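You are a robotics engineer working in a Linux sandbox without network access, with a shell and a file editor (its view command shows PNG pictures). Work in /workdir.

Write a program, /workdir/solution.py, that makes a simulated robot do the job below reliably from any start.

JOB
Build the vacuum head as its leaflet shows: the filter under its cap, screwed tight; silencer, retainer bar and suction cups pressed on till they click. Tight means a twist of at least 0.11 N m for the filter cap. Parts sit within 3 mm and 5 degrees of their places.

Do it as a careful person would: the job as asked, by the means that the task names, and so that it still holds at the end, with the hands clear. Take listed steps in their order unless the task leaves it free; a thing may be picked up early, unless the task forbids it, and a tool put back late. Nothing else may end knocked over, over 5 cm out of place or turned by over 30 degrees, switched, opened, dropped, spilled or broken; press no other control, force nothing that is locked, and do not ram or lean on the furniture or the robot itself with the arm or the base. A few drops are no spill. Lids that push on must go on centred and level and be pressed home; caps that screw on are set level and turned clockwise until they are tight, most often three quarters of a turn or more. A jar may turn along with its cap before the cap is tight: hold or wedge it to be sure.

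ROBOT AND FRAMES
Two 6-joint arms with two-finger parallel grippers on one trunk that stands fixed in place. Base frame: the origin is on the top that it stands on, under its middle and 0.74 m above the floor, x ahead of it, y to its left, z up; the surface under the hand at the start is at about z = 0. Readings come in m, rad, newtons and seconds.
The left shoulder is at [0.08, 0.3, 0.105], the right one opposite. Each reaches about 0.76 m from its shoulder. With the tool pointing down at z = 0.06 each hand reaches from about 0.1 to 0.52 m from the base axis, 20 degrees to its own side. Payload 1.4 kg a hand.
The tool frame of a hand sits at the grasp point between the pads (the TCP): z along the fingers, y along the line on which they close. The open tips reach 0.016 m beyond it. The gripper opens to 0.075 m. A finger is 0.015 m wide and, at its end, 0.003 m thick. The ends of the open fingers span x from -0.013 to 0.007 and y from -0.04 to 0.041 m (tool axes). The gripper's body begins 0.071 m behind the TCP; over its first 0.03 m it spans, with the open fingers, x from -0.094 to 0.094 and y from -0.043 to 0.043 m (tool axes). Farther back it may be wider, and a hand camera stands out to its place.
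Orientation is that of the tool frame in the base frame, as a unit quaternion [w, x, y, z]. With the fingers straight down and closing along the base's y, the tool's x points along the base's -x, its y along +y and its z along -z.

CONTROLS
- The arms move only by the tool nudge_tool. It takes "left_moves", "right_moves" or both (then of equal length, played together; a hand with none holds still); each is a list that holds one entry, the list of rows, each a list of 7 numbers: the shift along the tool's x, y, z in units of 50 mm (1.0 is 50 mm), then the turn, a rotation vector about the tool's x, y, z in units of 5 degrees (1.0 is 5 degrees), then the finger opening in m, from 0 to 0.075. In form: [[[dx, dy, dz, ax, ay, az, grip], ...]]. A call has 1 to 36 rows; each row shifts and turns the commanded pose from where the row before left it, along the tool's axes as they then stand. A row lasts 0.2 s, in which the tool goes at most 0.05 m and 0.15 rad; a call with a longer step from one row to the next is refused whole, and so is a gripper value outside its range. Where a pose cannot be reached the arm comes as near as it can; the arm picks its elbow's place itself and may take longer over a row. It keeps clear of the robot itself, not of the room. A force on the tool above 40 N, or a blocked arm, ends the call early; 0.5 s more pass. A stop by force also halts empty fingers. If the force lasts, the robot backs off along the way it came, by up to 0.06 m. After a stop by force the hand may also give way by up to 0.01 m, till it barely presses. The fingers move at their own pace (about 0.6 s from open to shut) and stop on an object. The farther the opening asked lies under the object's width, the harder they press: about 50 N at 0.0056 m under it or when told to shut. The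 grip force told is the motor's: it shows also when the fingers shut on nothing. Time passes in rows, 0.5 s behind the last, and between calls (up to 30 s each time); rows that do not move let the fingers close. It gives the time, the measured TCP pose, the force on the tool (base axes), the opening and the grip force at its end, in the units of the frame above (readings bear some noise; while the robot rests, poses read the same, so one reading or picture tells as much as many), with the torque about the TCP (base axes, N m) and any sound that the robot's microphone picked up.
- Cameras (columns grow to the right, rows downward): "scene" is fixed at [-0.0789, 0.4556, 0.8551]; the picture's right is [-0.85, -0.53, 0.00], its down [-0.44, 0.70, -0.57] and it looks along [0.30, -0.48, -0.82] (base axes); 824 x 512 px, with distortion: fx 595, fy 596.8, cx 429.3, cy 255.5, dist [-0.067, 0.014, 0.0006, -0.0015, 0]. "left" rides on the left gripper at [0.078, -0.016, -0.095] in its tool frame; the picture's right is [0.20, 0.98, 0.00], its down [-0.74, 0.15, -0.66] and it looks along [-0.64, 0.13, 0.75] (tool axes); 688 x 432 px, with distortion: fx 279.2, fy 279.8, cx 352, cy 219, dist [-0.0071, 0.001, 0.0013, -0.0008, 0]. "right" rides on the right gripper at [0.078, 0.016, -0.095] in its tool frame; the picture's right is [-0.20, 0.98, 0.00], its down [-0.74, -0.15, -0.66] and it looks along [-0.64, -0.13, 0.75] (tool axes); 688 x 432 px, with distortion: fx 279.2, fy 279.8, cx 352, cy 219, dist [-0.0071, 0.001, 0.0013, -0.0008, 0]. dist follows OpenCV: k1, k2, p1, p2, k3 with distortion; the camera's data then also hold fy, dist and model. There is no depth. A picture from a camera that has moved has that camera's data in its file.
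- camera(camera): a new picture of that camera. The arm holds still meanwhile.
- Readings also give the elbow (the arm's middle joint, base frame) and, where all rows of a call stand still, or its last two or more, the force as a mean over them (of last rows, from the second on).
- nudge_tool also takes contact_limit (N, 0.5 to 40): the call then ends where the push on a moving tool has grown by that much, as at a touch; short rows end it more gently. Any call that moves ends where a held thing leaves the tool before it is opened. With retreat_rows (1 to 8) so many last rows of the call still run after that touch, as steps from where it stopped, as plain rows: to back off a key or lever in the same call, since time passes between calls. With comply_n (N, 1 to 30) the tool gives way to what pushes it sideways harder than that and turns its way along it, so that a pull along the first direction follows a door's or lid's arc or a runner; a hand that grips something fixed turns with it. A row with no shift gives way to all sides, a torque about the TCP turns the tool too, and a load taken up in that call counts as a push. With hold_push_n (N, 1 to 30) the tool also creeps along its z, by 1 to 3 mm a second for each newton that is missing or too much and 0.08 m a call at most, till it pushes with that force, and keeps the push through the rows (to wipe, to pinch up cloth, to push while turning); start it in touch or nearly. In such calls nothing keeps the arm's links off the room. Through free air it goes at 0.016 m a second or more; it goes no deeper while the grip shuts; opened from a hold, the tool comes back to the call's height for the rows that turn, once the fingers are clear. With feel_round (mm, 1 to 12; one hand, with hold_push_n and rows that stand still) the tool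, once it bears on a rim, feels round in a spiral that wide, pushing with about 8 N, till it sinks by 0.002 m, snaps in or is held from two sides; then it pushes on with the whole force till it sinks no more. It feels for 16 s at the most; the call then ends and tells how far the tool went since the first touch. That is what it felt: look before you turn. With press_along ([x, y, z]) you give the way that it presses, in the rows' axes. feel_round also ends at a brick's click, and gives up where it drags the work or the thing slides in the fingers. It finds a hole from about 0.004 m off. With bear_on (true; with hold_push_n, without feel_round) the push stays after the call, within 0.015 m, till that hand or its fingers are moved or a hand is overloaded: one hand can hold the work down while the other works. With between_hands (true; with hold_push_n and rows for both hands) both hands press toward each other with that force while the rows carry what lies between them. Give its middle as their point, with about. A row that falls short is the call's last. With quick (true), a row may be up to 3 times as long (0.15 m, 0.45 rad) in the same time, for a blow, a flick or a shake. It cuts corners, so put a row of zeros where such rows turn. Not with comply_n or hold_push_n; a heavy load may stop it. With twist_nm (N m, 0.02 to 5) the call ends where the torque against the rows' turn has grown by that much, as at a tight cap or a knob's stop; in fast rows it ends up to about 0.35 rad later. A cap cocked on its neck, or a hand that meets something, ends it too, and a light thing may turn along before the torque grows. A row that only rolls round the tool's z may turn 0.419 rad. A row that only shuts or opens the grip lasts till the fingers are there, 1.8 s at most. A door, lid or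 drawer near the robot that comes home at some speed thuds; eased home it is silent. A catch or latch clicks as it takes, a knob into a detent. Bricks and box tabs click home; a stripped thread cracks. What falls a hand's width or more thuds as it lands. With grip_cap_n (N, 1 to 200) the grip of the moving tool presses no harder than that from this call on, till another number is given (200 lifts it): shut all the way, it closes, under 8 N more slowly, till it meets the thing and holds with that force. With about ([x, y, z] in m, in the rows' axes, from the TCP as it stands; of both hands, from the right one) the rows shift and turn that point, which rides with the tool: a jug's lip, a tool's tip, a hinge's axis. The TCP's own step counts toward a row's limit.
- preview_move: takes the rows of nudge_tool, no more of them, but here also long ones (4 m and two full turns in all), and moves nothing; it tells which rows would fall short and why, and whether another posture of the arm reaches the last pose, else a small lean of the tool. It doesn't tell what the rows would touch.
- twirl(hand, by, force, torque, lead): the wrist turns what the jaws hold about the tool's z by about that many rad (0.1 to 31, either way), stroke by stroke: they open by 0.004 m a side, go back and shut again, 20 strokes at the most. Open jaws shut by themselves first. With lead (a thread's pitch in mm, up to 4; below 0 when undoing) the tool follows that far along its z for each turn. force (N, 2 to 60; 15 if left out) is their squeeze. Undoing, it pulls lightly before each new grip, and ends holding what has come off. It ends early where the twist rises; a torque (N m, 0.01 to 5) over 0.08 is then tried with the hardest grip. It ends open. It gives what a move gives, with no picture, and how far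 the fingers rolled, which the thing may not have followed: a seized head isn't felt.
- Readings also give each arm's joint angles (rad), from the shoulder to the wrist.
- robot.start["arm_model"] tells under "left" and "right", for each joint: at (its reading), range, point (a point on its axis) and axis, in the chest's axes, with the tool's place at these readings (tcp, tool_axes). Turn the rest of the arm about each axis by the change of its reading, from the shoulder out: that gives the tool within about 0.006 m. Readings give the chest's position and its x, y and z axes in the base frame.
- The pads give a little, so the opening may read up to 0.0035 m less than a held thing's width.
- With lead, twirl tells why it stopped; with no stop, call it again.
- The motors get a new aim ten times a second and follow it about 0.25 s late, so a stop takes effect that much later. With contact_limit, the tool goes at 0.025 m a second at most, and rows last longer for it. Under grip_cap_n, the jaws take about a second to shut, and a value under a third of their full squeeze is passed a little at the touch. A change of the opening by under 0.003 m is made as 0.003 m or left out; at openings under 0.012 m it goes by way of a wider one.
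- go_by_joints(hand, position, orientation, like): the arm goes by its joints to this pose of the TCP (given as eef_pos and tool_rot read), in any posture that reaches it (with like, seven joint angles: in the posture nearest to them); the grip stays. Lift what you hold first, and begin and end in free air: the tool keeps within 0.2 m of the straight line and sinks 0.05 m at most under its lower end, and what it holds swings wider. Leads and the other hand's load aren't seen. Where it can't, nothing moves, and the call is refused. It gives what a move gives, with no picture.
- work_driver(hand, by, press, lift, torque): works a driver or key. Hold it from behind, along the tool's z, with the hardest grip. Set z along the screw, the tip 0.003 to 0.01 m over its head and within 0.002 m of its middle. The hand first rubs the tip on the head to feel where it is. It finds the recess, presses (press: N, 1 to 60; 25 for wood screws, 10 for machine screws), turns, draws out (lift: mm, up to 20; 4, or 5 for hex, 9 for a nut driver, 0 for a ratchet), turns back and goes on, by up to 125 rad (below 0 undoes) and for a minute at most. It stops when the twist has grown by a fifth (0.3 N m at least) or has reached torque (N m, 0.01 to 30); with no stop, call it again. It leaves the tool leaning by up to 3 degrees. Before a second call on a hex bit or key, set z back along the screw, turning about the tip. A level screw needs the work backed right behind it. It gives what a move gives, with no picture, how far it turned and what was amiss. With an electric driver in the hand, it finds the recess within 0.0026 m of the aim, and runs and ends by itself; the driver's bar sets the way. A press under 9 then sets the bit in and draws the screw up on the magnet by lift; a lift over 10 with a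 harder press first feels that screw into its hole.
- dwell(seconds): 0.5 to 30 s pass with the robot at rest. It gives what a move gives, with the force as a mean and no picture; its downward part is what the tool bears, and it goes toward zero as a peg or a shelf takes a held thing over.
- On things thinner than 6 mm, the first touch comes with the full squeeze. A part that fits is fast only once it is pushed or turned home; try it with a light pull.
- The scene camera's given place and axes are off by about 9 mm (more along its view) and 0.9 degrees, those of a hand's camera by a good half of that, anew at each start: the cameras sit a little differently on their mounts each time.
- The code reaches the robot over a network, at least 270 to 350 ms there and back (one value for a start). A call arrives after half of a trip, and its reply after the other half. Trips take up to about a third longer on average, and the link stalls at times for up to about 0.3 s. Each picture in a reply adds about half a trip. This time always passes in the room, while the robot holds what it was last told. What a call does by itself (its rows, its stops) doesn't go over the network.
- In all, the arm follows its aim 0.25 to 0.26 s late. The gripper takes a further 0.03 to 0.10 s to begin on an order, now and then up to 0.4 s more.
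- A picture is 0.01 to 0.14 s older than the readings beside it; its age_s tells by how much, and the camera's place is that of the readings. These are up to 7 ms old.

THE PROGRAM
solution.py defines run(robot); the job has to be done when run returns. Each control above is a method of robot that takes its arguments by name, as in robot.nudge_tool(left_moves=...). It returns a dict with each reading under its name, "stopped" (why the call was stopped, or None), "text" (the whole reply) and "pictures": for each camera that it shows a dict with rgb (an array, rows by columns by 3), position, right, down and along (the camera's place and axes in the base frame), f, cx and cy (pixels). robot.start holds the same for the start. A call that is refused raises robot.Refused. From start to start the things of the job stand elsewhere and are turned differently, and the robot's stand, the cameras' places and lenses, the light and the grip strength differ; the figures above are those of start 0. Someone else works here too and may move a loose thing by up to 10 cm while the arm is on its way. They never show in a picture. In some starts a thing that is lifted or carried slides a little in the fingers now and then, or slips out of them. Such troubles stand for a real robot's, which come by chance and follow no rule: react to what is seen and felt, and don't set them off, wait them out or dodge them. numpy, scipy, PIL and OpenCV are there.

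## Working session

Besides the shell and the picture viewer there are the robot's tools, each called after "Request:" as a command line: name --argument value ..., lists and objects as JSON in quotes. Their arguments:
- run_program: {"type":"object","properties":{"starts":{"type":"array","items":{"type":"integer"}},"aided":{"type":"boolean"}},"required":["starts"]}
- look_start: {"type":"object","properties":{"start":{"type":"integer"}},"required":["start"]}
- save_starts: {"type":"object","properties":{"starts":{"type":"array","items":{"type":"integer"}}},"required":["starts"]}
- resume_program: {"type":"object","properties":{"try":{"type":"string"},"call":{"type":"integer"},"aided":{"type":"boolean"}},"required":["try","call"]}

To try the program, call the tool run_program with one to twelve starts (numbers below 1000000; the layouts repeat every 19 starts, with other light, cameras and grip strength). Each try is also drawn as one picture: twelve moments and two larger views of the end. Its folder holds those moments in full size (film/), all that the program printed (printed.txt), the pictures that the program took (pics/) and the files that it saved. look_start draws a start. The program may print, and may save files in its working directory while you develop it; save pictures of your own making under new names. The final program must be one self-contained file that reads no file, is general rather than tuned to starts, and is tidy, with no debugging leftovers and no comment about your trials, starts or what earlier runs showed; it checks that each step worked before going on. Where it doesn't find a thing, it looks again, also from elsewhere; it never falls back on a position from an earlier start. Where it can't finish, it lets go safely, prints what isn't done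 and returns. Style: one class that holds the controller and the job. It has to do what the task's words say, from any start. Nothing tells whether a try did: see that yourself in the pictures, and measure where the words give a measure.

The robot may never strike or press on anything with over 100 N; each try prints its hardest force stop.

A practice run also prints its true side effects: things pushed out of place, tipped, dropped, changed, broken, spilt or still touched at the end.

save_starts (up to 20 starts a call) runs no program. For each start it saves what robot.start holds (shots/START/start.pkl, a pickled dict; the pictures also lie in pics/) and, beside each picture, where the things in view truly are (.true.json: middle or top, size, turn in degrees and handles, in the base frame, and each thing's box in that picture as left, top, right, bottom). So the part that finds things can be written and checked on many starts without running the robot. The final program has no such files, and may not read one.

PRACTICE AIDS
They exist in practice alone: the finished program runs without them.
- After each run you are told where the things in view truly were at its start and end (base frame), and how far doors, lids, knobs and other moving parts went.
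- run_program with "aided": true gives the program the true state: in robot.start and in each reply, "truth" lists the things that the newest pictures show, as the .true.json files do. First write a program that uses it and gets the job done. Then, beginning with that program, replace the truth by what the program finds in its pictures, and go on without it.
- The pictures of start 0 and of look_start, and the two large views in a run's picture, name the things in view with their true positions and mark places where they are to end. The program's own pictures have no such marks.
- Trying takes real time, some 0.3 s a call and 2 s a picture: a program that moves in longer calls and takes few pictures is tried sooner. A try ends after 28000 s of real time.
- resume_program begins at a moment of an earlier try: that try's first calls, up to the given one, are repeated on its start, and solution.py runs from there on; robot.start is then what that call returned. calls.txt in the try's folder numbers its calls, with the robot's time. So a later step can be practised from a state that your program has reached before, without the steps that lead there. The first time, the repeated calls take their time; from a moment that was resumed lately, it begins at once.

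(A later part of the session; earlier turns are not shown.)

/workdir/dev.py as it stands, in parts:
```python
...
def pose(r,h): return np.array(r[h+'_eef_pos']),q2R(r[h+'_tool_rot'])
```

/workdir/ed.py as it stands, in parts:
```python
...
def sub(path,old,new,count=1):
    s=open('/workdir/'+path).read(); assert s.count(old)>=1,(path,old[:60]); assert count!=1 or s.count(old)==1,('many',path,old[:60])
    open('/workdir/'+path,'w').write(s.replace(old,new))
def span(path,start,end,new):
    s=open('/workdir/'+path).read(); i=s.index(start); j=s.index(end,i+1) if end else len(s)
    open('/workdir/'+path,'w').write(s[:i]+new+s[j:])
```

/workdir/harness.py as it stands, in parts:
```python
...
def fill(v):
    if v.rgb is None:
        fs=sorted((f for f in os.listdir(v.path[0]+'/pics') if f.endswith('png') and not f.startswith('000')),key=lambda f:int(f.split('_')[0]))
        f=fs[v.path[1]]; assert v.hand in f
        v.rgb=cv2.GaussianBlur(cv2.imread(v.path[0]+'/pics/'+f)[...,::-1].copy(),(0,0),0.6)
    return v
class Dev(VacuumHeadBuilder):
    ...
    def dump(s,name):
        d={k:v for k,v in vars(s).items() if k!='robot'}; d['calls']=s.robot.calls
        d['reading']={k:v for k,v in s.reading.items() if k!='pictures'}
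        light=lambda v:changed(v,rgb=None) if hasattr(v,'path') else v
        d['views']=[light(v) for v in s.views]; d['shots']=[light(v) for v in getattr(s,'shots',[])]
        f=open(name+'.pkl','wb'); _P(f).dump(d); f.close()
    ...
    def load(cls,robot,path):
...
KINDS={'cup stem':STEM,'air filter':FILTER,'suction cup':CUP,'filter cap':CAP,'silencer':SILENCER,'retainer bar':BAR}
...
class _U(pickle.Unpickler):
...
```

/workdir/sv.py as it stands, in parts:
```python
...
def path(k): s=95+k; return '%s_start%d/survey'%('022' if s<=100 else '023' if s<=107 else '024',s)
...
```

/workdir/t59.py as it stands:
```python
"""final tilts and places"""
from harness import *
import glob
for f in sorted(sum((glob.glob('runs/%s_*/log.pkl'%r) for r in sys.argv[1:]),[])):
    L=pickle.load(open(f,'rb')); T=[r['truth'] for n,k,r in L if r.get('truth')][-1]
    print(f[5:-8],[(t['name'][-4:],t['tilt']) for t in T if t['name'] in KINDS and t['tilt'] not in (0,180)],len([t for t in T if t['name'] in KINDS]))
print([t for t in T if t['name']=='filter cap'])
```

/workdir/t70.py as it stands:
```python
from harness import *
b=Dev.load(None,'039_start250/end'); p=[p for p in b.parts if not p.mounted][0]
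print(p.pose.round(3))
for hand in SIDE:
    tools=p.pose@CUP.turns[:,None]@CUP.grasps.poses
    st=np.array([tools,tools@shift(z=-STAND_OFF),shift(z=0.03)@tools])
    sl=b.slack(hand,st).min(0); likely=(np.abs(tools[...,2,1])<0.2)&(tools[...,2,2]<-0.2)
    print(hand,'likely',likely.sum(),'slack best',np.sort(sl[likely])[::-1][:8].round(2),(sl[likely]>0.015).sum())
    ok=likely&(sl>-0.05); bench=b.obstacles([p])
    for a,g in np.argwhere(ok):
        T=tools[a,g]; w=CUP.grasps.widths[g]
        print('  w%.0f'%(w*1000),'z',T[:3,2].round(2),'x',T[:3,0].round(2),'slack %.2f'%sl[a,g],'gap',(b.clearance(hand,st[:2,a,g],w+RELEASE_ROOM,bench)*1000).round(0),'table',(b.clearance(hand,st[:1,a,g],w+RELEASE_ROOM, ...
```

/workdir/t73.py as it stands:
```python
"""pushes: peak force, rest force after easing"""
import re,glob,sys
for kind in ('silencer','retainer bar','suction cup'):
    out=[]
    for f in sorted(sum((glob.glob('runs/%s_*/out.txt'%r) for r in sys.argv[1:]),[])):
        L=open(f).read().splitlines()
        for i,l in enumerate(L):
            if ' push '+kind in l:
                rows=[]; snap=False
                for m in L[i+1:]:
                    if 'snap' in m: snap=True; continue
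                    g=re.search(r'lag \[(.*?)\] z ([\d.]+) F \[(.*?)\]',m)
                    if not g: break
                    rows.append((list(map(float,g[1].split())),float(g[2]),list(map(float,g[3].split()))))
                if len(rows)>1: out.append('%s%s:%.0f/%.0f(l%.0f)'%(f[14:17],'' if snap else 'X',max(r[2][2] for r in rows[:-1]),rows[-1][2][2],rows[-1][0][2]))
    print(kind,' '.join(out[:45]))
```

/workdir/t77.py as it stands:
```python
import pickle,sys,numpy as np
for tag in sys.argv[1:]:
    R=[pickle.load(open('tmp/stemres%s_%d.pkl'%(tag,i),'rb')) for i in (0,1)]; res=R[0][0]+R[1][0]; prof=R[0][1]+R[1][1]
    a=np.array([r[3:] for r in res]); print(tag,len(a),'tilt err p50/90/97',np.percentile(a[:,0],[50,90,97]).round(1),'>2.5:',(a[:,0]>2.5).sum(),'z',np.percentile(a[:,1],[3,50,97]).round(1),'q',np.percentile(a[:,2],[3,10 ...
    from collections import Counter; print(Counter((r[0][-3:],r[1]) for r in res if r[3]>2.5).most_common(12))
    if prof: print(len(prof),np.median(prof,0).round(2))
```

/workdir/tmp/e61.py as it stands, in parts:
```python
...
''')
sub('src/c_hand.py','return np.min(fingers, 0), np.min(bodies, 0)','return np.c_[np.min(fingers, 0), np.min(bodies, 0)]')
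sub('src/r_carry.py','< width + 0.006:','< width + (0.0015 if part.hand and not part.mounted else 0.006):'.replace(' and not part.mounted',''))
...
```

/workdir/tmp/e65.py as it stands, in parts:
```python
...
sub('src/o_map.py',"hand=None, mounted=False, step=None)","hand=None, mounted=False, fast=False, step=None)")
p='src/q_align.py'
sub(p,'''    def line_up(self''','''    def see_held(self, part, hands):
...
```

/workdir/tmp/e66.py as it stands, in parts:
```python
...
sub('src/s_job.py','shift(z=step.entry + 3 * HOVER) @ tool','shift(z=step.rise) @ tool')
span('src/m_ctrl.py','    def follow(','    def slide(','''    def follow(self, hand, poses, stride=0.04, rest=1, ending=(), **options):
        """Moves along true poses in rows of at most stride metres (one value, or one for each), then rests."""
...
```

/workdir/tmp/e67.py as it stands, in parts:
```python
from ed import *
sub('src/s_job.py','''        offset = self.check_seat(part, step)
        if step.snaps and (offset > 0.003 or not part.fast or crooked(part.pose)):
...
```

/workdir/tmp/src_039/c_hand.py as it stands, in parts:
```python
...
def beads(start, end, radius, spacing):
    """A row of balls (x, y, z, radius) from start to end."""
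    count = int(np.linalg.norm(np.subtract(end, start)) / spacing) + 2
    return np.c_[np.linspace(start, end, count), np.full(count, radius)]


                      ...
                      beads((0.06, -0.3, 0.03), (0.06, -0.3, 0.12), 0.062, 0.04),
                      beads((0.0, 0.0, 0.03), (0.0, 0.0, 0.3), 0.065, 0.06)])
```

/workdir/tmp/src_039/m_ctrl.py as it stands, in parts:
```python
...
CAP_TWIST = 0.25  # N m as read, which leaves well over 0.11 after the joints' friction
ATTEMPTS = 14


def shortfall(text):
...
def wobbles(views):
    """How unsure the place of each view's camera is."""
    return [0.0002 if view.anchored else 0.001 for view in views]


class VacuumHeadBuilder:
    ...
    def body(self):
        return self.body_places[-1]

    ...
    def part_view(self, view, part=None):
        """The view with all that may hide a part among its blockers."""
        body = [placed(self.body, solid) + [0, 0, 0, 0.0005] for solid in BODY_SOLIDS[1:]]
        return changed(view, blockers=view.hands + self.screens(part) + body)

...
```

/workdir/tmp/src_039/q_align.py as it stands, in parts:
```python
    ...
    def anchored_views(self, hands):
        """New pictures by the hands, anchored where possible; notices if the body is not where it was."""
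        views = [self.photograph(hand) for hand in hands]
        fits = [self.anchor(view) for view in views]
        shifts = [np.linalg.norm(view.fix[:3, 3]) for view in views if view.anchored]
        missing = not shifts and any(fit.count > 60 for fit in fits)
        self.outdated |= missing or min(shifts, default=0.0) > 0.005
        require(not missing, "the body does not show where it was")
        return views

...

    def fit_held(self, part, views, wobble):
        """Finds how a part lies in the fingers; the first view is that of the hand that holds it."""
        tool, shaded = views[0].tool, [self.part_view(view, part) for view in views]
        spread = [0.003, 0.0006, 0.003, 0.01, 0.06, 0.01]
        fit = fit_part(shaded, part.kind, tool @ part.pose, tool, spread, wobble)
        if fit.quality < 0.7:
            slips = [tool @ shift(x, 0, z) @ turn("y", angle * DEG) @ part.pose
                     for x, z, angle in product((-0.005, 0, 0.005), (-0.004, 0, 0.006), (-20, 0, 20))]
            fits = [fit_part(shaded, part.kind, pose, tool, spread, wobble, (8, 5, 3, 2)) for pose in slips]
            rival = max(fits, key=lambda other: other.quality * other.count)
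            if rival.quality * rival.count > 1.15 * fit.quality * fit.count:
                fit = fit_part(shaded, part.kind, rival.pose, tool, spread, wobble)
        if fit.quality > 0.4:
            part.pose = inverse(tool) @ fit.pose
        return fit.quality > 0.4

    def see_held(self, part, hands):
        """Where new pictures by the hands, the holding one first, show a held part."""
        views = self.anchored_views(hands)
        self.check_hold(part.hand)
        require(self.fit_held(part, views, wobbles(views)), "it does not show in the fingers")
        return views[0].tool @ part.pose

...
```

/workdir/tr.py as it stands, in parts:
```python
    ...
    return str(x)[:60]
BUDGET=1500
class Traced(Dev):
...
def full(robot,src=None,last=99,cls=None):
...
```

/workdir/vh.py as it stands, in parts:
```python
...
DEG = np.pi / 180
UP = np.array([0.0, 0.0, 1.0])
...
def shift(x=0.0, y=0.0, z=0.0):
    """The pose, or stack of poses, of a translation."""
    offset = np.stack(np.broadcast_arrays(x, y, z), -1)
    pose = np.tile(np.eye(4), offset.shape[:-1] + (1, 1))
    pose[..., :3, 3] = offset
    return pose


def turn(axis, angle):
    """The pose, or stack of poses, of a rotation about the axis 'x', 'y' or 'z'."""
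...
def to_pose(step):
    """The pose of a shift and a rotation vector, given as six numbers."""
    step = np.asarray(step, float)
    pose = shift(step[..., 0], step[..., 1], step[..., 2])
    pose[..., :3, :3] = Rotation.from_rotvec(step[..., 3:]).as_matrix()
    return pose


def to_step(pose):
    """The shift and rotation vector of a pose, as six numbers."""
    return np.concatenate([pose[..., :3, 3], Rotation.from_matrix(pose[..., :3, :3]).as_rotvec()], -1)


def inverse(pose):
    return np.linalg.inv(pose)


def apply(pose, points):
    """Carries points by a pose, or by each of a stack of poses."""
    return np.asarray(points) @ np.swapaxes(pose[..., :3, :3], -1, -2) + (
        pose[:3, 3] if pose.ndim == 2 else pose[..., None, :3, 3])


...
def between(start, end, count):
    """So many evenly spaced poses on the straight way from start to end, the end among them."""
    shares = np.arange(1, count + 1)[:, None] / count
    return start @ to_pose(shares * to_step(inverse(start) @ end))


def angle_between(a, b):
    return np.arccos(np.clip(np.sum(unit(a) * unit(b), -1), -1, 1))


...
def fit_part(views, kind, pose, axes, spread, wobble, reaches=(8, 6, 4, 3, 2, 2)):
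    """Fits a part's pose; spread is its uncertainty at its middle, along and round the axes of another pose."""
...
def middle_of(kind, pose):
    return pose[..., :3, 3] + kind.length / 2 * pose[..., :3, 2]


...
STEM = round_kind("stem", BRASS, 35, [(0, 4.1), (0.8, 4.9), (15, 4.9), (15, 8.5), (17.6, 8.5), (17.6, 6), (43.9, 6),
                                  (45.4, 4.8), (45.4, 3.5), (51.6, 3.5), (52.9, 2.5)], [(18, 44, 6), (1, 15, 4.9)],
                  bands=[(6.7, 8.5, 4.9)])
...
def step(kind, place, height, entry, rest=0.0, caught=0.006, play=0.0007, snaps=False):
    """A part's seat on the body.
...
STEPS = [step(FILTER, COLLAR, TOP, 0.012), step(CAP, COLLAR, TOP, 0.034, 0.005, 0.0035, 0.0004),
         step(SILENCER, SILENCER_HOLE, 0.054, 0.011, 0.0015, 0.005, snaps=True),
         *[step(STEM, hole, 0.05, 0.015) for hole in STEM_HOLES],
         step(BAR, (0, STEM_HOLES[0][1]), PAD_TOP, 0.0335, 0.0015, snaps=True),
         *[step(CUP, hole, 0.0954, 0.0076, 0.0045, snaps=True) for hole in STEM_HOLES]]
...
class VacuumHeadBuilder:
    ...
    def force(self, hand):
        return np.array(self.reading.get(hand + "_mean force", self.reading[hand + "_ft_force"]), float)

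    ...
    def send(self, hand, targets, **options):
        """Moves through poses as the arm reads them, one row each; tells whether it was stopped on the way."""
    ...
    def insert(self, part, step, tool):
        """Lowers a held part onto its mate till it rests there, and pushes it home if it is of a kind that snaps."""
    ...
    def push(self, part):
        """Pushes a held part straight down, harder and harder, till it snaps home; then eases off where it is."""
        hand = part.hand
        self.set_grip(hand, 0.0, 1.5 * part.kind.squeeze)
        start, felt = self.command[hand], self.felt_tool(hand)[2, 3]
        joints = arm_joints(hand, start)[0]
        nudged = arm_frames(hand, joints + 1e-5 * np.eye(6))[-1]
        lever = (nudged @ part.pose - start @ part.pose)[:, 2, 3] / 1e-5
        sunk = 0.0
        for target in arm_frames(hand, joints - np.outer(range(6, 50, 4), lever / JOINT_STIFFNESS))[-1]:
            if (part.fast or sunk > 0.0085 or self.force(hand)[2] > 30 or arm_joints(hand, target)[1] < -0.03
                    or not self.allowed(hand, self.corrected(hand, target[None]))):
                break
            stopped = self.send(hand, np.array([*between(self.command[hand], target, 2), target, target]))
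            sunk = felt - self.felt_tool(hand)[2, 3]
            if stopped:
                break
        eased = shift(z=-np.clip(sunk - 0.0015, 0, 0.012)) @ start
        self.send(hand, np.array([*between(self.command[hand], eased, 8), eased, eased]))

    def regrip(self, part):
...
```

```bash
cd /workdir && cat > tmp/e69.py <<'EOF'
from ed import *
sub('src/c_hand.py','''                      beads((0.0, 0.0, 0.03), (0.0, 0.0, 0.3), 0.065, 0.06)])''',
'''                      beads((0, 0, 0), (0, 0, 0.06), 0.052, 0.015), beads((0, 0, 0.08), (0, 0, 0.3), 0.04, 0.03)])''')
sub('src/q_align.py','''        shifts = [np.linalg.norm(view.fix[:3, 3]) for view in views if view.anchored]
        missing = not shifts and any(fit.count > 60 for fit in fits)
        self.outdated |= missing or min(shifts, default=0.0) > 0.005
''','''        shifts = [np.linalg.norm(view.fix[:3, 3]) for view in views if view.anchored]
        yaw = sum(view.tool[2, :3] @ to_step(view.fix)[3:] for view in views)
        missing = not shifts and any(fit.count > 60 for fit in fits)
        self.outdated |= missing or min(shifts, default=0.0) > 0.005 or abs(yaw) > 1.2 * DEG
''')
span('src/q_align.py','    def fit_held','    def see_held','''    def fit_held(self, part, views, wobble):
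        """Finds how a part lies in the fingers; the first view is that of the hand that holds it."""
        tool, shaded = views[0].tool, [self.part_view(view, part) for view in views]
        spread, pivot = [0.003, 0.0006, 0.003, 0.01, 0.06, 0.01], shift(*middle_of(part.kind, part.pose))
        fit = fit_part(shaded, part.kind, tool @ part.pose, tool, spread, wobble)
        slips = [pivot @ turn("y", angle * DEG) @ inverse(pivot) for angle in (-6, 6)]
        if fit.quality < 0.7:
            slips += [shift(x, 0, z) @ turn("y", angle * DEG)
                      for x, z, angle in product((-0.005, 0, 0.005), (-0.004, 0, 0.006), (-20, 0, 20))]
        rival = max((fit_part(shaded, part.kind, tool @ slip @ part.pose, tool, spread, wobble, (8, 5, 3, 2))
                     for slip in slips), key=lambda other: other.quality * other.count)
        if rival.quality * rival.count > RIVAL[0] * fit.quality * fit.count:
            fit = fit_part(shaded, part.kind, rival.pose, tool, spread, wobble)
        if fit.quality > 0.4:
            part.pose = inverse(tool) @ fit.pose
        return fit.quality > 0.4

''')
sub('src/m_ctrl.py','ATTEMPTS = 14\n','ATTEMPTS = 14\nRIVAL = [1.08]\n')
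EOF
PYTHONPATH=. python3 tmp/e69.py && python3 build.py
cat > t78.py <<'EOF'
"""stem fits on the collected pairs, through fit_held"""
from harness import *
import harness
cases=pickle.load(open('tmp/stemcases.pkl','rb')); part_no,parts=int(sys.argv[1]),int(sys.argv[2]); runs=sorted({c[0] for c in cases})[part_no::parts]
res={m:[] for m in (1.04,1.1,9)}
for run in runs:
    sh=harness._U(open('runs/'+run+'/end.pkl','rb')).load()['shots']
    for k in (3,4,5,6):
        b=Dev.load(None,'%s/s%d'%(run,k+1)); step=STEPS[k]; part=[p for p in b.parts if p.step is step][0]
        for c in [c[2] for c in cases if c[:2]==(run,k)]:
            views=[fill(v) for v in sh if v.call in (c,c+1)]; T=views[0].truth
            bt=[t for t in T if t['name']=='vacuum head body']
            if not bt: continue
            bt=bt[0]; B=inverse(shift(*bt['centre'][:2])@turn('z',bt['yaw']*DEG))
            t=min((t for t in T if KINDS.get(t['name']) is STEM),key=lambda t:np.linalg.norm(apply(B,t['centre'])-step.seat[:3,3]-[0,0,0.045]))
            mid=apply(b.body@B,t['centre']); tool=views[0].tool
            if t['tilt']>8 or np.linalg.norm(mid-tool[:3,3])>0.04: continue
            for ang,dz in ((-4,0.002),(4,-0.002)):
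                P=shift(*mid+dz*UP)@to_pose([0,0,0,*(tool[:3,1]*ang*DEG)])@shift(z=-STEM.length/2)
                for m in res:
                    vh.RIVAL[0]=m; part.pose=inverse(tool)@P; b.fit_held(part,views,wobbles(views)); pose=tool@part.pose
                    res[m].append((run,k,c,abs(np.degrees(angle_between(pose[:3,2],UP))-t['tilt']),(middle_of(STEM,pose)-mid)[2]*1000,1))
            for v in views: v.rgb=None
for m in res: pickle.dump((res[m],[]),open('tmp/stemres%s_%d.pkl'%(m,part_no),'wb'))
EOF
export OMP_NUM_THREADS=1 OPENBLAS_NUM_THREADS=1; python3 t70.py | head -40; (time python3 t78.py 0 2) 2>&1 | tail -4 & (python3 t78.py 1 2) 2>&1 | tail -3; wait; python3 t77.py 1.04 1.1 9
```

```text
[[ 0.884  0.05  -0.466  0.086]
 [ 0.464  0.039  0.885  0.029]
 [ 0.062 -0.998  0.012  0.01 ]
 [ 0.     0.     0.     1.   ]]
left likely 460 slack best [0.66 0.65 0.65 0.65 0.65 0.64 0.64 0.64] 155
  w24 z [ 0.66  0.36 -0.66] x [0.59 0.3  0.75] slack -0.02 gap [-68. -39.] table [-9.]
  w24 z [ 0.28  0.16 -0.95] x [-0.84 -0.44 -0.32] slack 0.05 gap [-32. -31.] table [-2.]
  w24 z [ 0.05  0.04 -1.  ] x [-0.88 -0.46 -0.06] slack 0.26 gap [-38. -34.] table [-2.]
  w24 z [ 0.05  0.04 -1.  ] x [-0.88 -0.46 -0.06] slack 0.26 gap [-37. -36.] table [4.]
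  w24 z [-0.18 -0.08 -0.98] x [ 0.87  0.46 -0.2 ] slack 0.49 gap [-25. -24.] table [-2.]
  w24 z [-0.18 -0.08 -0.98] x [ 0.87  0.46 -0.2 ] slack 0.49 gap [-25. -22.] table [1.]
  w24 z [-0.4 -0.2 -0.9] x [ 0.79  0.42 -0.45] slack 0.57 gap [-15.  -9.] table [0.]
  w24 z [-0.59 -0.3  -0.75] x [ 0.66  0.36 -0.66] slack 0.36 gap [-32. -17.] table [3.]
  w24 z [-0.59 -0.3  -0.75] x [-0.66 -0.36  0.66] slack 0.58 gap [-32. -22.] table [2.]
  w24 z [-0.59 -0.3  -0.75] x [-0.66 -0.36  0.66] slack 0.56 gap [-32. -25.] table [4.]
  w24 z [-0.84 -0.44 -0.32] x [-0.28 -0.16  0.95] slack 0.32 gap [-65. -68.] table [-54.]
  w21 z [ 0.17 -0.19 -0.97] x [-0.44  0.86 -0.25] slack 0.45 gap [-14.  -9.] table [-5.]
  w21 z [ 0.17 -0.19 -0.97] x [-0.44  0.86 -0.25] slack 0.45 gap [-14. -10.] table [3.]
  w21 z [ 0.28 -0.41 -0.87] x [-0.38  0.79 -0.49] slack 0.33 gap [-14. -11.] table [2.]
  w21 z [ 0.36 -0.6  -0.71] x [-0.29  0.65 -0.7 ] slack 0.17 gap [-11.  -8.] table [2.]
  w16 z [ 0.05  0.04 -1.  ] x [-0.47  0.88  0.01] slack 0.45 gap [-14.  -8.] table [-4.]
  w16 z [ 0.28 -0.41 -0.87] x [-0.38  0.79 -0.49] slack 0.36 gap [-14. -10.] table [2.]
  w16 z [ 0.43 -0.75 -0.51] x [-0.19  0.48 -0.86] slack 0.06 gap [-30.  -9.] table [-30.]
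  w21 z [-0.39  0.37 -0.84] x [-0.31  0.81  0.5 ] slack -0.03 gap [ 0. 19.] table [0.]
  w21 z [-0.18 -0.08 -0.98] x [-0.47  0.88  0.01] slack 0.51 gap [-2. 19.] table [1.]
  w21 z [-0.05 -0.31 -0.95] x [-0.5   0.83 -0.24] slack 0.64 gap [-7. 19.] table [-7.]
  w21 z [-0.05 -0.31 -0.95] x [-0.5   0.83 -0.24] slack 0.65 gap [-1. 19.] table [1.]
  w21 z [ 0.2  -0.68 -0.7 ] x [-0.46  0.57 -0.68] slack 0.26 gap [-5. 19.] table [-5.]
  w21 z [ 0.2  -0.68 -0.7 ] x [-0.46  0.57 -0.68] slack 0.26 gap [ 0. 25.] table [0.]
  w21 z [ 0.2  -0.68 -0.7 ] x [-0.46  0.57 -0.68] slack 0.25 gap [ 0. 25.] table [0.]
  w16 z [-0.3   0.15 -0.94] x [-0.4   0.88  0.27] slack 0.25 gap [-6. 19.] table [-6.]
  w16 z [-0.18 -0.08 -0.98] x [-0.47  0.88  0.01] slack 0.54 gap [-6. 19.] table [-6.]
  w16 z [ 0.08 -0.51 -0.85] x [-0.49  0.73 -0.48] slack 0.53 gap [-2. 19.] table [0.]
  w16 z [ 0.2  -0.68 -0.7 ] x [-0.46  0.57 -0.68] slack 0.29 gap [-5. 19.] table [-5.]
  w16 z [ 0.2  -0.68 -0.7 ] x [-0.46  0.57 -0.68] slack 0.28 gap [-5. 19.] table [-5.]
  w16 z [ 0.31 -0.81 -0.5 ] x [-0.39  0.37 -0.84] slack 0.06 gap [-25.  -5.] table [-25.]
right likely 460 slack best [0.74 0.74 0.73 0.73 0.73 0.73 0.72 0.72] 156
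  w24 z [ 0.79  0.42 -0.45] x [-0.4 -0.2 -0.9] slack -0.04 gap [-59. -54.] table [-38.]
  w24 z [ 0.48  0.27 -0.83] x [0.74 0.38 0.55] slack 0.03 gap [-67. -55.] table [-1.]
  w24 z [ 0.48  0.27 -0.83] x [-0.74 -0.38 -0.55] slack 0.26 gap [-45. -62.] table [-2.]

real	2m2.769s
user	2m1.620s
sys	0m0.499s
1.04 566 tilt err p50/90/97 [0.4 1.  1.6] >2.5: 9 z [-0.4  0.4  1. ] q [1. 1. 1.]
[(('265', 5), 4), (('252', 3), 2), (('230', 6), 1), (('254', 6), 1), (('237', 3), 1)]
1.1 566 tilt err p50/90/97 [0.4 1.  1.7] >2.5: 9 z [-0.4  0.4  1. ] q [1. 1. 1.]
[(('265', 5), 4), (('252', 3), 2), (('230', 6), 1), (('254', 6), 1), (('237', 3), 1)]
9 566 tilt err p50/90/97 [0.4 1.2 2.7] >2.5: 20 z [-0.3  0.4  1. ] q [1. 1. 1.]
[(('247', 3), 7), (('265', 5), 4), (('252', 3), 3), (('250', 5), 2), (('230', 6), 1), (('254', 6), 1), (('237', 3), 1), (('241', 6), 1)]
```

```bash
cd /workdir && python3 t73.py 039 036 | cut -c1-900; grep -n "40 N\|force" runs/039_start250/out.txt | head; grep -n -B22 -A6 "!! \[\] " runs/039_start250/out.txt | grep -A30 "push sil" | cut -c1-170 | head -60
```

```text
silencer 230:16/12(l11) 230X:28/15(l6) 230X:25/12(l6) 234:14/5(l5) 236:12/5(l8) 237:13/3(l7) 238:15/4(l2) 239:26/12(l6) 239X:29/15(l6) 240:15/6(l5) 241:15/7(l5) 244:18/7(l7) 246:13/3(l6) 247:15/17(l6) 248:14/2(l1) 250X:30/23(l9) 250X:31/24(l12) 250X:28/23(l13) 250X:36/26(l10) 250X:28/22(l10) 250:30/22(l6) 252:19/5(l8) 254:15/5(l8) 256:16/5(l3) 258:14/8(l3) 260:26/20(l4) 262:17/6(l4) 265:18/6(l5)
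retainer bar 230:26/11(l6) 230X:25/9(l6) 234:23/5(l2) 236:21/6(l3) 237:23/5(l2) 238:21/6(l4) 239:24/15(l8) 239X:26/10(l5) 240:20/2(l3) 241:20/3(l2) 244:21/8(l2) 246:20/7(l2) 247:19/4(l4) 248:14/6(l3) 250:20/8(l2) 252:13/10(l1) 254:21/-0(l1) 256:18/4(l3) 258:19/8(l5) 260:22/6(l3) 262:19/17(l4) 265:20/11(l3)
suction cup 230:21/7(l5) 230X:25/9(l6) 230:14/3(l4) 230X:26/12(l6) 230:18/6(l4) 230X:22/7(l3) 230:25/7(l3) 230X:23/11(l6) 234:10/4(l2) 234:13/1(l1) 234:12/2(l1) 234:11/-1(l1) 236:11/2(l1) 236:10/2(l3) 236:14/6(l5) 236:14/4(l2) 237:10/2(l1) 237:11/3(l1) 237:15/3(l6) 237:13/2(l2) 238:13/3(l1) 238:11/5(l2) 238:14/2(l2) 238:15/4(l2) 239:22/9(l6) 239X:28/15(l6) 239:21/4(l4) 239X:26/12(l5) 239:16/7(l4) 239X:27/9(l5) 239:13/2(l2) 239X:27/12(l8) 240:13/1(l0) 240:13/0(l-1) 240:11/-0(l0) 240:13/3(l1) 241:12/3(l1) 241:13/0(l1) 241:13/3(l1) 241:11/1(l0) 244:11/4(l3) 244:16/2(l3) 244:12/2(l2) 244:13/5(l1) 246:11/5(l2)
285:  #665 !! [] stopped in row 1 (left hand): the force on the tool passed its limit at 40 N (the readings are from after the stop); the commanded pose is now the measured one
370:  #850 !! [] stopped in row 10 (left hand): the force on the tool changed by as much as was asked; the commanded pose now lies on the row's line, as far along as the tool got
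275-    #650 t1125 cpu123 push silencer
276-      #651 lag [-0.1  0.8  1. ] z 95.5 F [1.2 0.  4.2] Tz -0.02 w 0.0182
277-      #653 lag [-4.6 -5.5 13.1] z 92.4 F [-3.7 -2.5  7.6] Tz 0.31 w 0.0182
278-      #655 lag [ -9.2 -10.   21.2] z 90.7 F [-3.5 -2.6 18.7] Tz 0.46 w 0.0182
279-      #657 lag [-13.9 -15.   29.7] z 89.8 F [-8.5 -6.6 22.6] Tz 0.76 w 0.0182
280-      #659 lag [-19.5 -19.9  37.5] z 88.6 F [-8.1 -7.8 25.9] Tz 0.75 w 0.0182
281-      #661 lag [-25.7 -24.9  45.2] z 87.7 F [-9.  -8.3 27. ] Tz 0.91 w 0.0182
282-      #663 !! ['heard: snap'] None
283-      #663 lag [-32.4 -30.7  50.7] z 85.1 F [-10.2  -9.6  29.8] Tz 1.0 w 0.0182
284-      #664 lag [-2.4  3.4  5.6] z 91.2 F [-2.  -2.  22.4] Tz -0.04 w 0.0182
285:  #665 !! [] stopped in row 1 (left hand): the force on the tool passed its limit at 40 N (the readings are from after the stop); the commanded pose is now the measur
286-  #668 anchor left True q0.83/96 [ 1.4 -3.   1.3]
287-  seat offset -0.0016 tilt 0.5 [True, True] q ['q0.91/99', 'q0.93/99', 'q0.65/124'] true [39.5 31.6 77. ] tilt 0
288-=== step 3 stem call 668
289-#668 t1144 cpu124 mount_part stem
290-  #668 t1144 cpu127 pick stem left T[-1  1 39] 0.0120 0.0120
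291-    take left True w 10.9 of 12.0 N 33.8 err [0.4 1.2 0.5] tilt 1 h 47 q0.84/64
--
348-    held 2 [True, True] d [-1.1 -0.   0. ] ang 2.3 q0.73/56 at [ 14.1 -28.4  95.7] true [ 13.3 -26.2  92. ] tilt 4
349-    held 2 [True, True] d [1.5 0.2 0.4] ang 4.0 q0.56/71 at [ 12.6 -30.7  95.7] true [ 12.4 -27.4  92. ] tilt 6
350-    held 2 [True, True] d [-0.7 -0.4 -1.4] ang 3.2 q0.58/67 at [ 14.8 -30.1  96.2] true [ 14.6 -28.1  91. ] tilt 10
351-    lined 5 [True, True] q0.58/67 miss [-0.7  1.6  0.8] at [ 14.8 -30.1  96.2] true [ 14.6 -28.1  91. ] tilt 10
352-    #818 t1397 cpu154 lower left 0.0198
353-      #819 lag [-0.4  0.3  2.3] z 101.8 F [ 0.2 -2.5  6.8] Tz 0.02 w 0.0109
354-      -> 0.0190
355-    held 2 [True, True] d [ 2.6 -0.5 -3.2] ang 1.4 q0.71/72 at [ 15.  -31.8  99. ] true [ 14.6 -28.1  91. ] tilt 10
356-    SETBACK it has shifted in the fingers
357-  SETBACK it has shifted in the fingers
358-#822 t1402 cpu155 mount_part stem
359-  #822 t1402 cpu155 hand_over stem stem
360-    held 2 [False, False] d [-0.4  0.1  0.4] ang 0.4 q0.86/63 at [-34.  244.4 164.2] true [-40.9 251.7 165. ] tilt 79
```

```bash
cd /workdir && cat > tmp/e70.py <<'EOF'
from ed import *
sub('src/q_align.py','RIVAL[0]','1.08')
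sub('src/m_ctrl.py','RIVAL = [1.08]\n','')
sub('src/s_job.py','''        eased = shift(z=-np.clip(sunk - 0.0015, 0, 0.012)) @ start
        self.send(hand, np.array([*between(self.command[hand], eased, 8), eased, eased]))
''','''        for eased in shift(z=np.arange(4) * 0.002 - np.clip(sunk - 0.0015, 0, 0.012)) @ start:
            self.send(hand, np.array([*between(self.command[hand], eased, 8), eased, eased]))
            if self.force(hand)[2] < 14:
                break
''')
EOF
PYTHONPATH=. python3 tmp/e70.py && python3 build.py && awk 'length>120' vh.py; grep -n "=== step 11" runs/039_start250/out.txt; ./lg.sh 039_start250 | tail -30
cat > solution.py <<'EOF'
import sys, os; sys.path.insert(0,'/workdir')
from tr import *
def run(robot): full(robot,'039_start250/s11')
EOF
```

```text
523:=== step 11 suction cup call 1276
    r=getattr(super(Traced,s),name)(*a,**k)
  File "/workdir/vh.py", line 2027, in mount_part
    self.survey()
    ~~~~~~~~~~~^^
  File "/workdir/tr.py", line 83, in f
    r=getattr(super(Traced,s),name)(*a,**k)
  File "/workdir/vh.py", line 1429, in survey
    self.park(OTHER[hand])
    ~~~~~~~~~^^^^^^^^^^^^^
  File "/workdir/vh.py", line 1388, in park
    return row_size(self.tool(hand), pose, 0.02) < 1 or self.travel(hand, pose)
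                                                        ~~~~~~~~~~~^^^^^^^^^^^^
  File "/workdir/tr.py", line 63, in travel
    ok=super().travel(hand,goal,onward)
  File "/workdir/vh.py", line 1239, in travel
    if self.follow(hand, way, np.clip(1.5 * gaps, 0.012, 0.04), ending=self.swing_in(hand, goal)):
       ~~~~~~~~~~~^^^^^^^^^^^^^^^^^^^^^^^^^^^^^^^^^^^^^^^^^^^^^^^^^^^^^^^^^^^^^^^^^^^^^^^^^^^^^^^
  File "/workdir/vh.py", line 1226, in follow
    return self.send(hand, np.array(targets[1:] + targets[-1:] * rest), **options)
           ~~~~~~~~~^^^^^^^^^^^^^^^^^^^^^^^^^^^^^^^^^^^^^^^^^^^^^^^^^^^^^^^^^^^^^^
  File "/workdir/tr.py", line 47, in send
    r=super().send(hand,targets,**k)
  File "/workdir/vh.py", line 1207, in send
    reply = self.take_reply(self.robot.nudge_tool(**self.moves(hand, chunk, self.grip[hand]), **options))
  File "/workdir/tr.py", line 16, in take_reply
    if s.robot.calls>BUDGET: raise KeyError('call budget')
                             ^^^^^^^^^^^^^^^^^^^^^^^^^^^^^
KeyError: 'call budget'

END calls 1503 t 2599.5 cpu 302.219436156
```

```bash
cd /workdir && sed -i 's/^BUDGET=1500/BUDGET=1700/' tr.py
```

```text
(no output)
```

Request:
resume_program --try "039_start250" --call 1276 --aided true

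```text
start 250: the program ran to its end; ended at 2289 s after 48 calls; force stops 1, the hardest at 40 N; side effects: none; picture: runs/040_start250/film.png
truly, at the start (base frame, m): vacuum head body middle [0.263, 0.135, 0.039], turned 173.0 degrees; cup stem middle [0.328, 0.248, 0.027], turned 167.0 degrees; cup stem middle [0.309, 0.476, 0.027], turned 147.0 degrees; cup stem middle [0.337, 0.327, 0.008], turned 115.0 degrees; cup stem middle [0.242, 0.264, 0.035], turned -29.0 degrees; air filter middle [0.209, -0.156, 0.025], turned -80.0 degrees; retainer bar middle [0.25, 0.355, 0.02], turned -89.0 degrees; suction cup middle [0.271, -0.032, 0.02], turned 28.0 degrees; suction cup middle [0.271, -0.098, 0.02], turned -3.0 degrees; suction cup middle [0.301, -0.142, 0.02], turned 125.0 degrees; suction cup middle [0.149, -0.027, 0.012], turned -75.0 degrees; filter cap middle [0.354, -0.198, 0.017], turned 26.0 degrees; silencer middle [0.346, -0.086, 0.01], turned 20.0 degrees; teal t-shirt middle [0.315, -0.381, 0.011], its own corners (two of the hem, then the upper outer ends) [[0.435, -0.357, 0.013], [0.433, -0.422, 0.009], [0.347, -0.451, 0.009], [0.348, -0.308, 0.011]], the middle of its top edge [0.44, -0.378, 0.008], 28% lying open; box leaflet middle [0.571, -0.312, 0.133], turned -90.0 degrees; stem board middle [0.215, 0.355, 0.013], turned -89.0 degrees
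truly, at the end (base frame, m): vacuum head body middle [0.262, 0.138, 0.039], turned 171.0 degrees; cup stem middle [0.281, 0.167, 0.076], turned -21.0 degrees; cup stem middle [0.253, 0.17, 0.076], turned -162.0 degrees; cup stem middle [0.225, 0.175, 0.076], turned -143.0 degrees; cup stem middle [0.308, 0.162, 0.076], turned -20.0 degrees; retainer bar middle [0.267, 0.168, 0.075], turned 171.0 degrees; suction cup middle [0.281, 0.167, 0.107], turned 97.0 degrees; suction cup middle [0.309, 0.163, 0.107], turned 4.0 degrees; suction cup middle [0.253, 0.17, 0.107], turned -94.0 degrees; suction cup middle [0.225, 0.174, 0.107], turned -37.0 degrees; filter cap middle [0.293, 0.102, 0.086], turned 52.0 degrees; silencer middle [0.218, 0.113, 0.077], turned -174.0 degrees; stem board middle [0.215, 0.355, 0.013], turned -89.0 degrees; teal t-shirt middle [0.315, -0.381, 0.011], its own corners (two of the hem, then the upper outer ends) [[0.435, -0.357, 0.013], [0.433, -0.422, 0.009], [0.347, -0.451, 0.009], [0.348, -0.308, 0.011]], the middle of its top edge [0.44, -0.378, 0.008], 28% lying open; yellow t-shirt middle [0.265, 0.619, 0.011], its own corners (two of the hem, then the upper outer ends) [[0.385, 0.643, 0.013], [0.383, 0.578, 0.009], [0.297, 0.549, 0.009], [0.298, 0.692, 0.011]], the middle of its top edge [0.39, 0.622, 0.008], 27% lying open; cup board middle [0.24, -0.12, 0.01], turned -90.0 degrees
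```

```bash
cd /workdir && python3 t59.py 040 | tail -3; cp solution.py tmp/stub.py; cp vh.py solution.py; cp -r src tmp/src_041; df -h /workdir | tail -1
```

```text
040_start250 [(' cup', 1), (' cup', 3)] 12
[{'name': 'filter cap', 'centre': [0.293, 0.102, 0.086], 'size': [0.034, 0.034, 0.041], 'yaw': 52.0, 'tilt': 0, 'foot_top_z': [0.065, 0.106]}]
/dev/vda        252G   14G   69G  17% /
```

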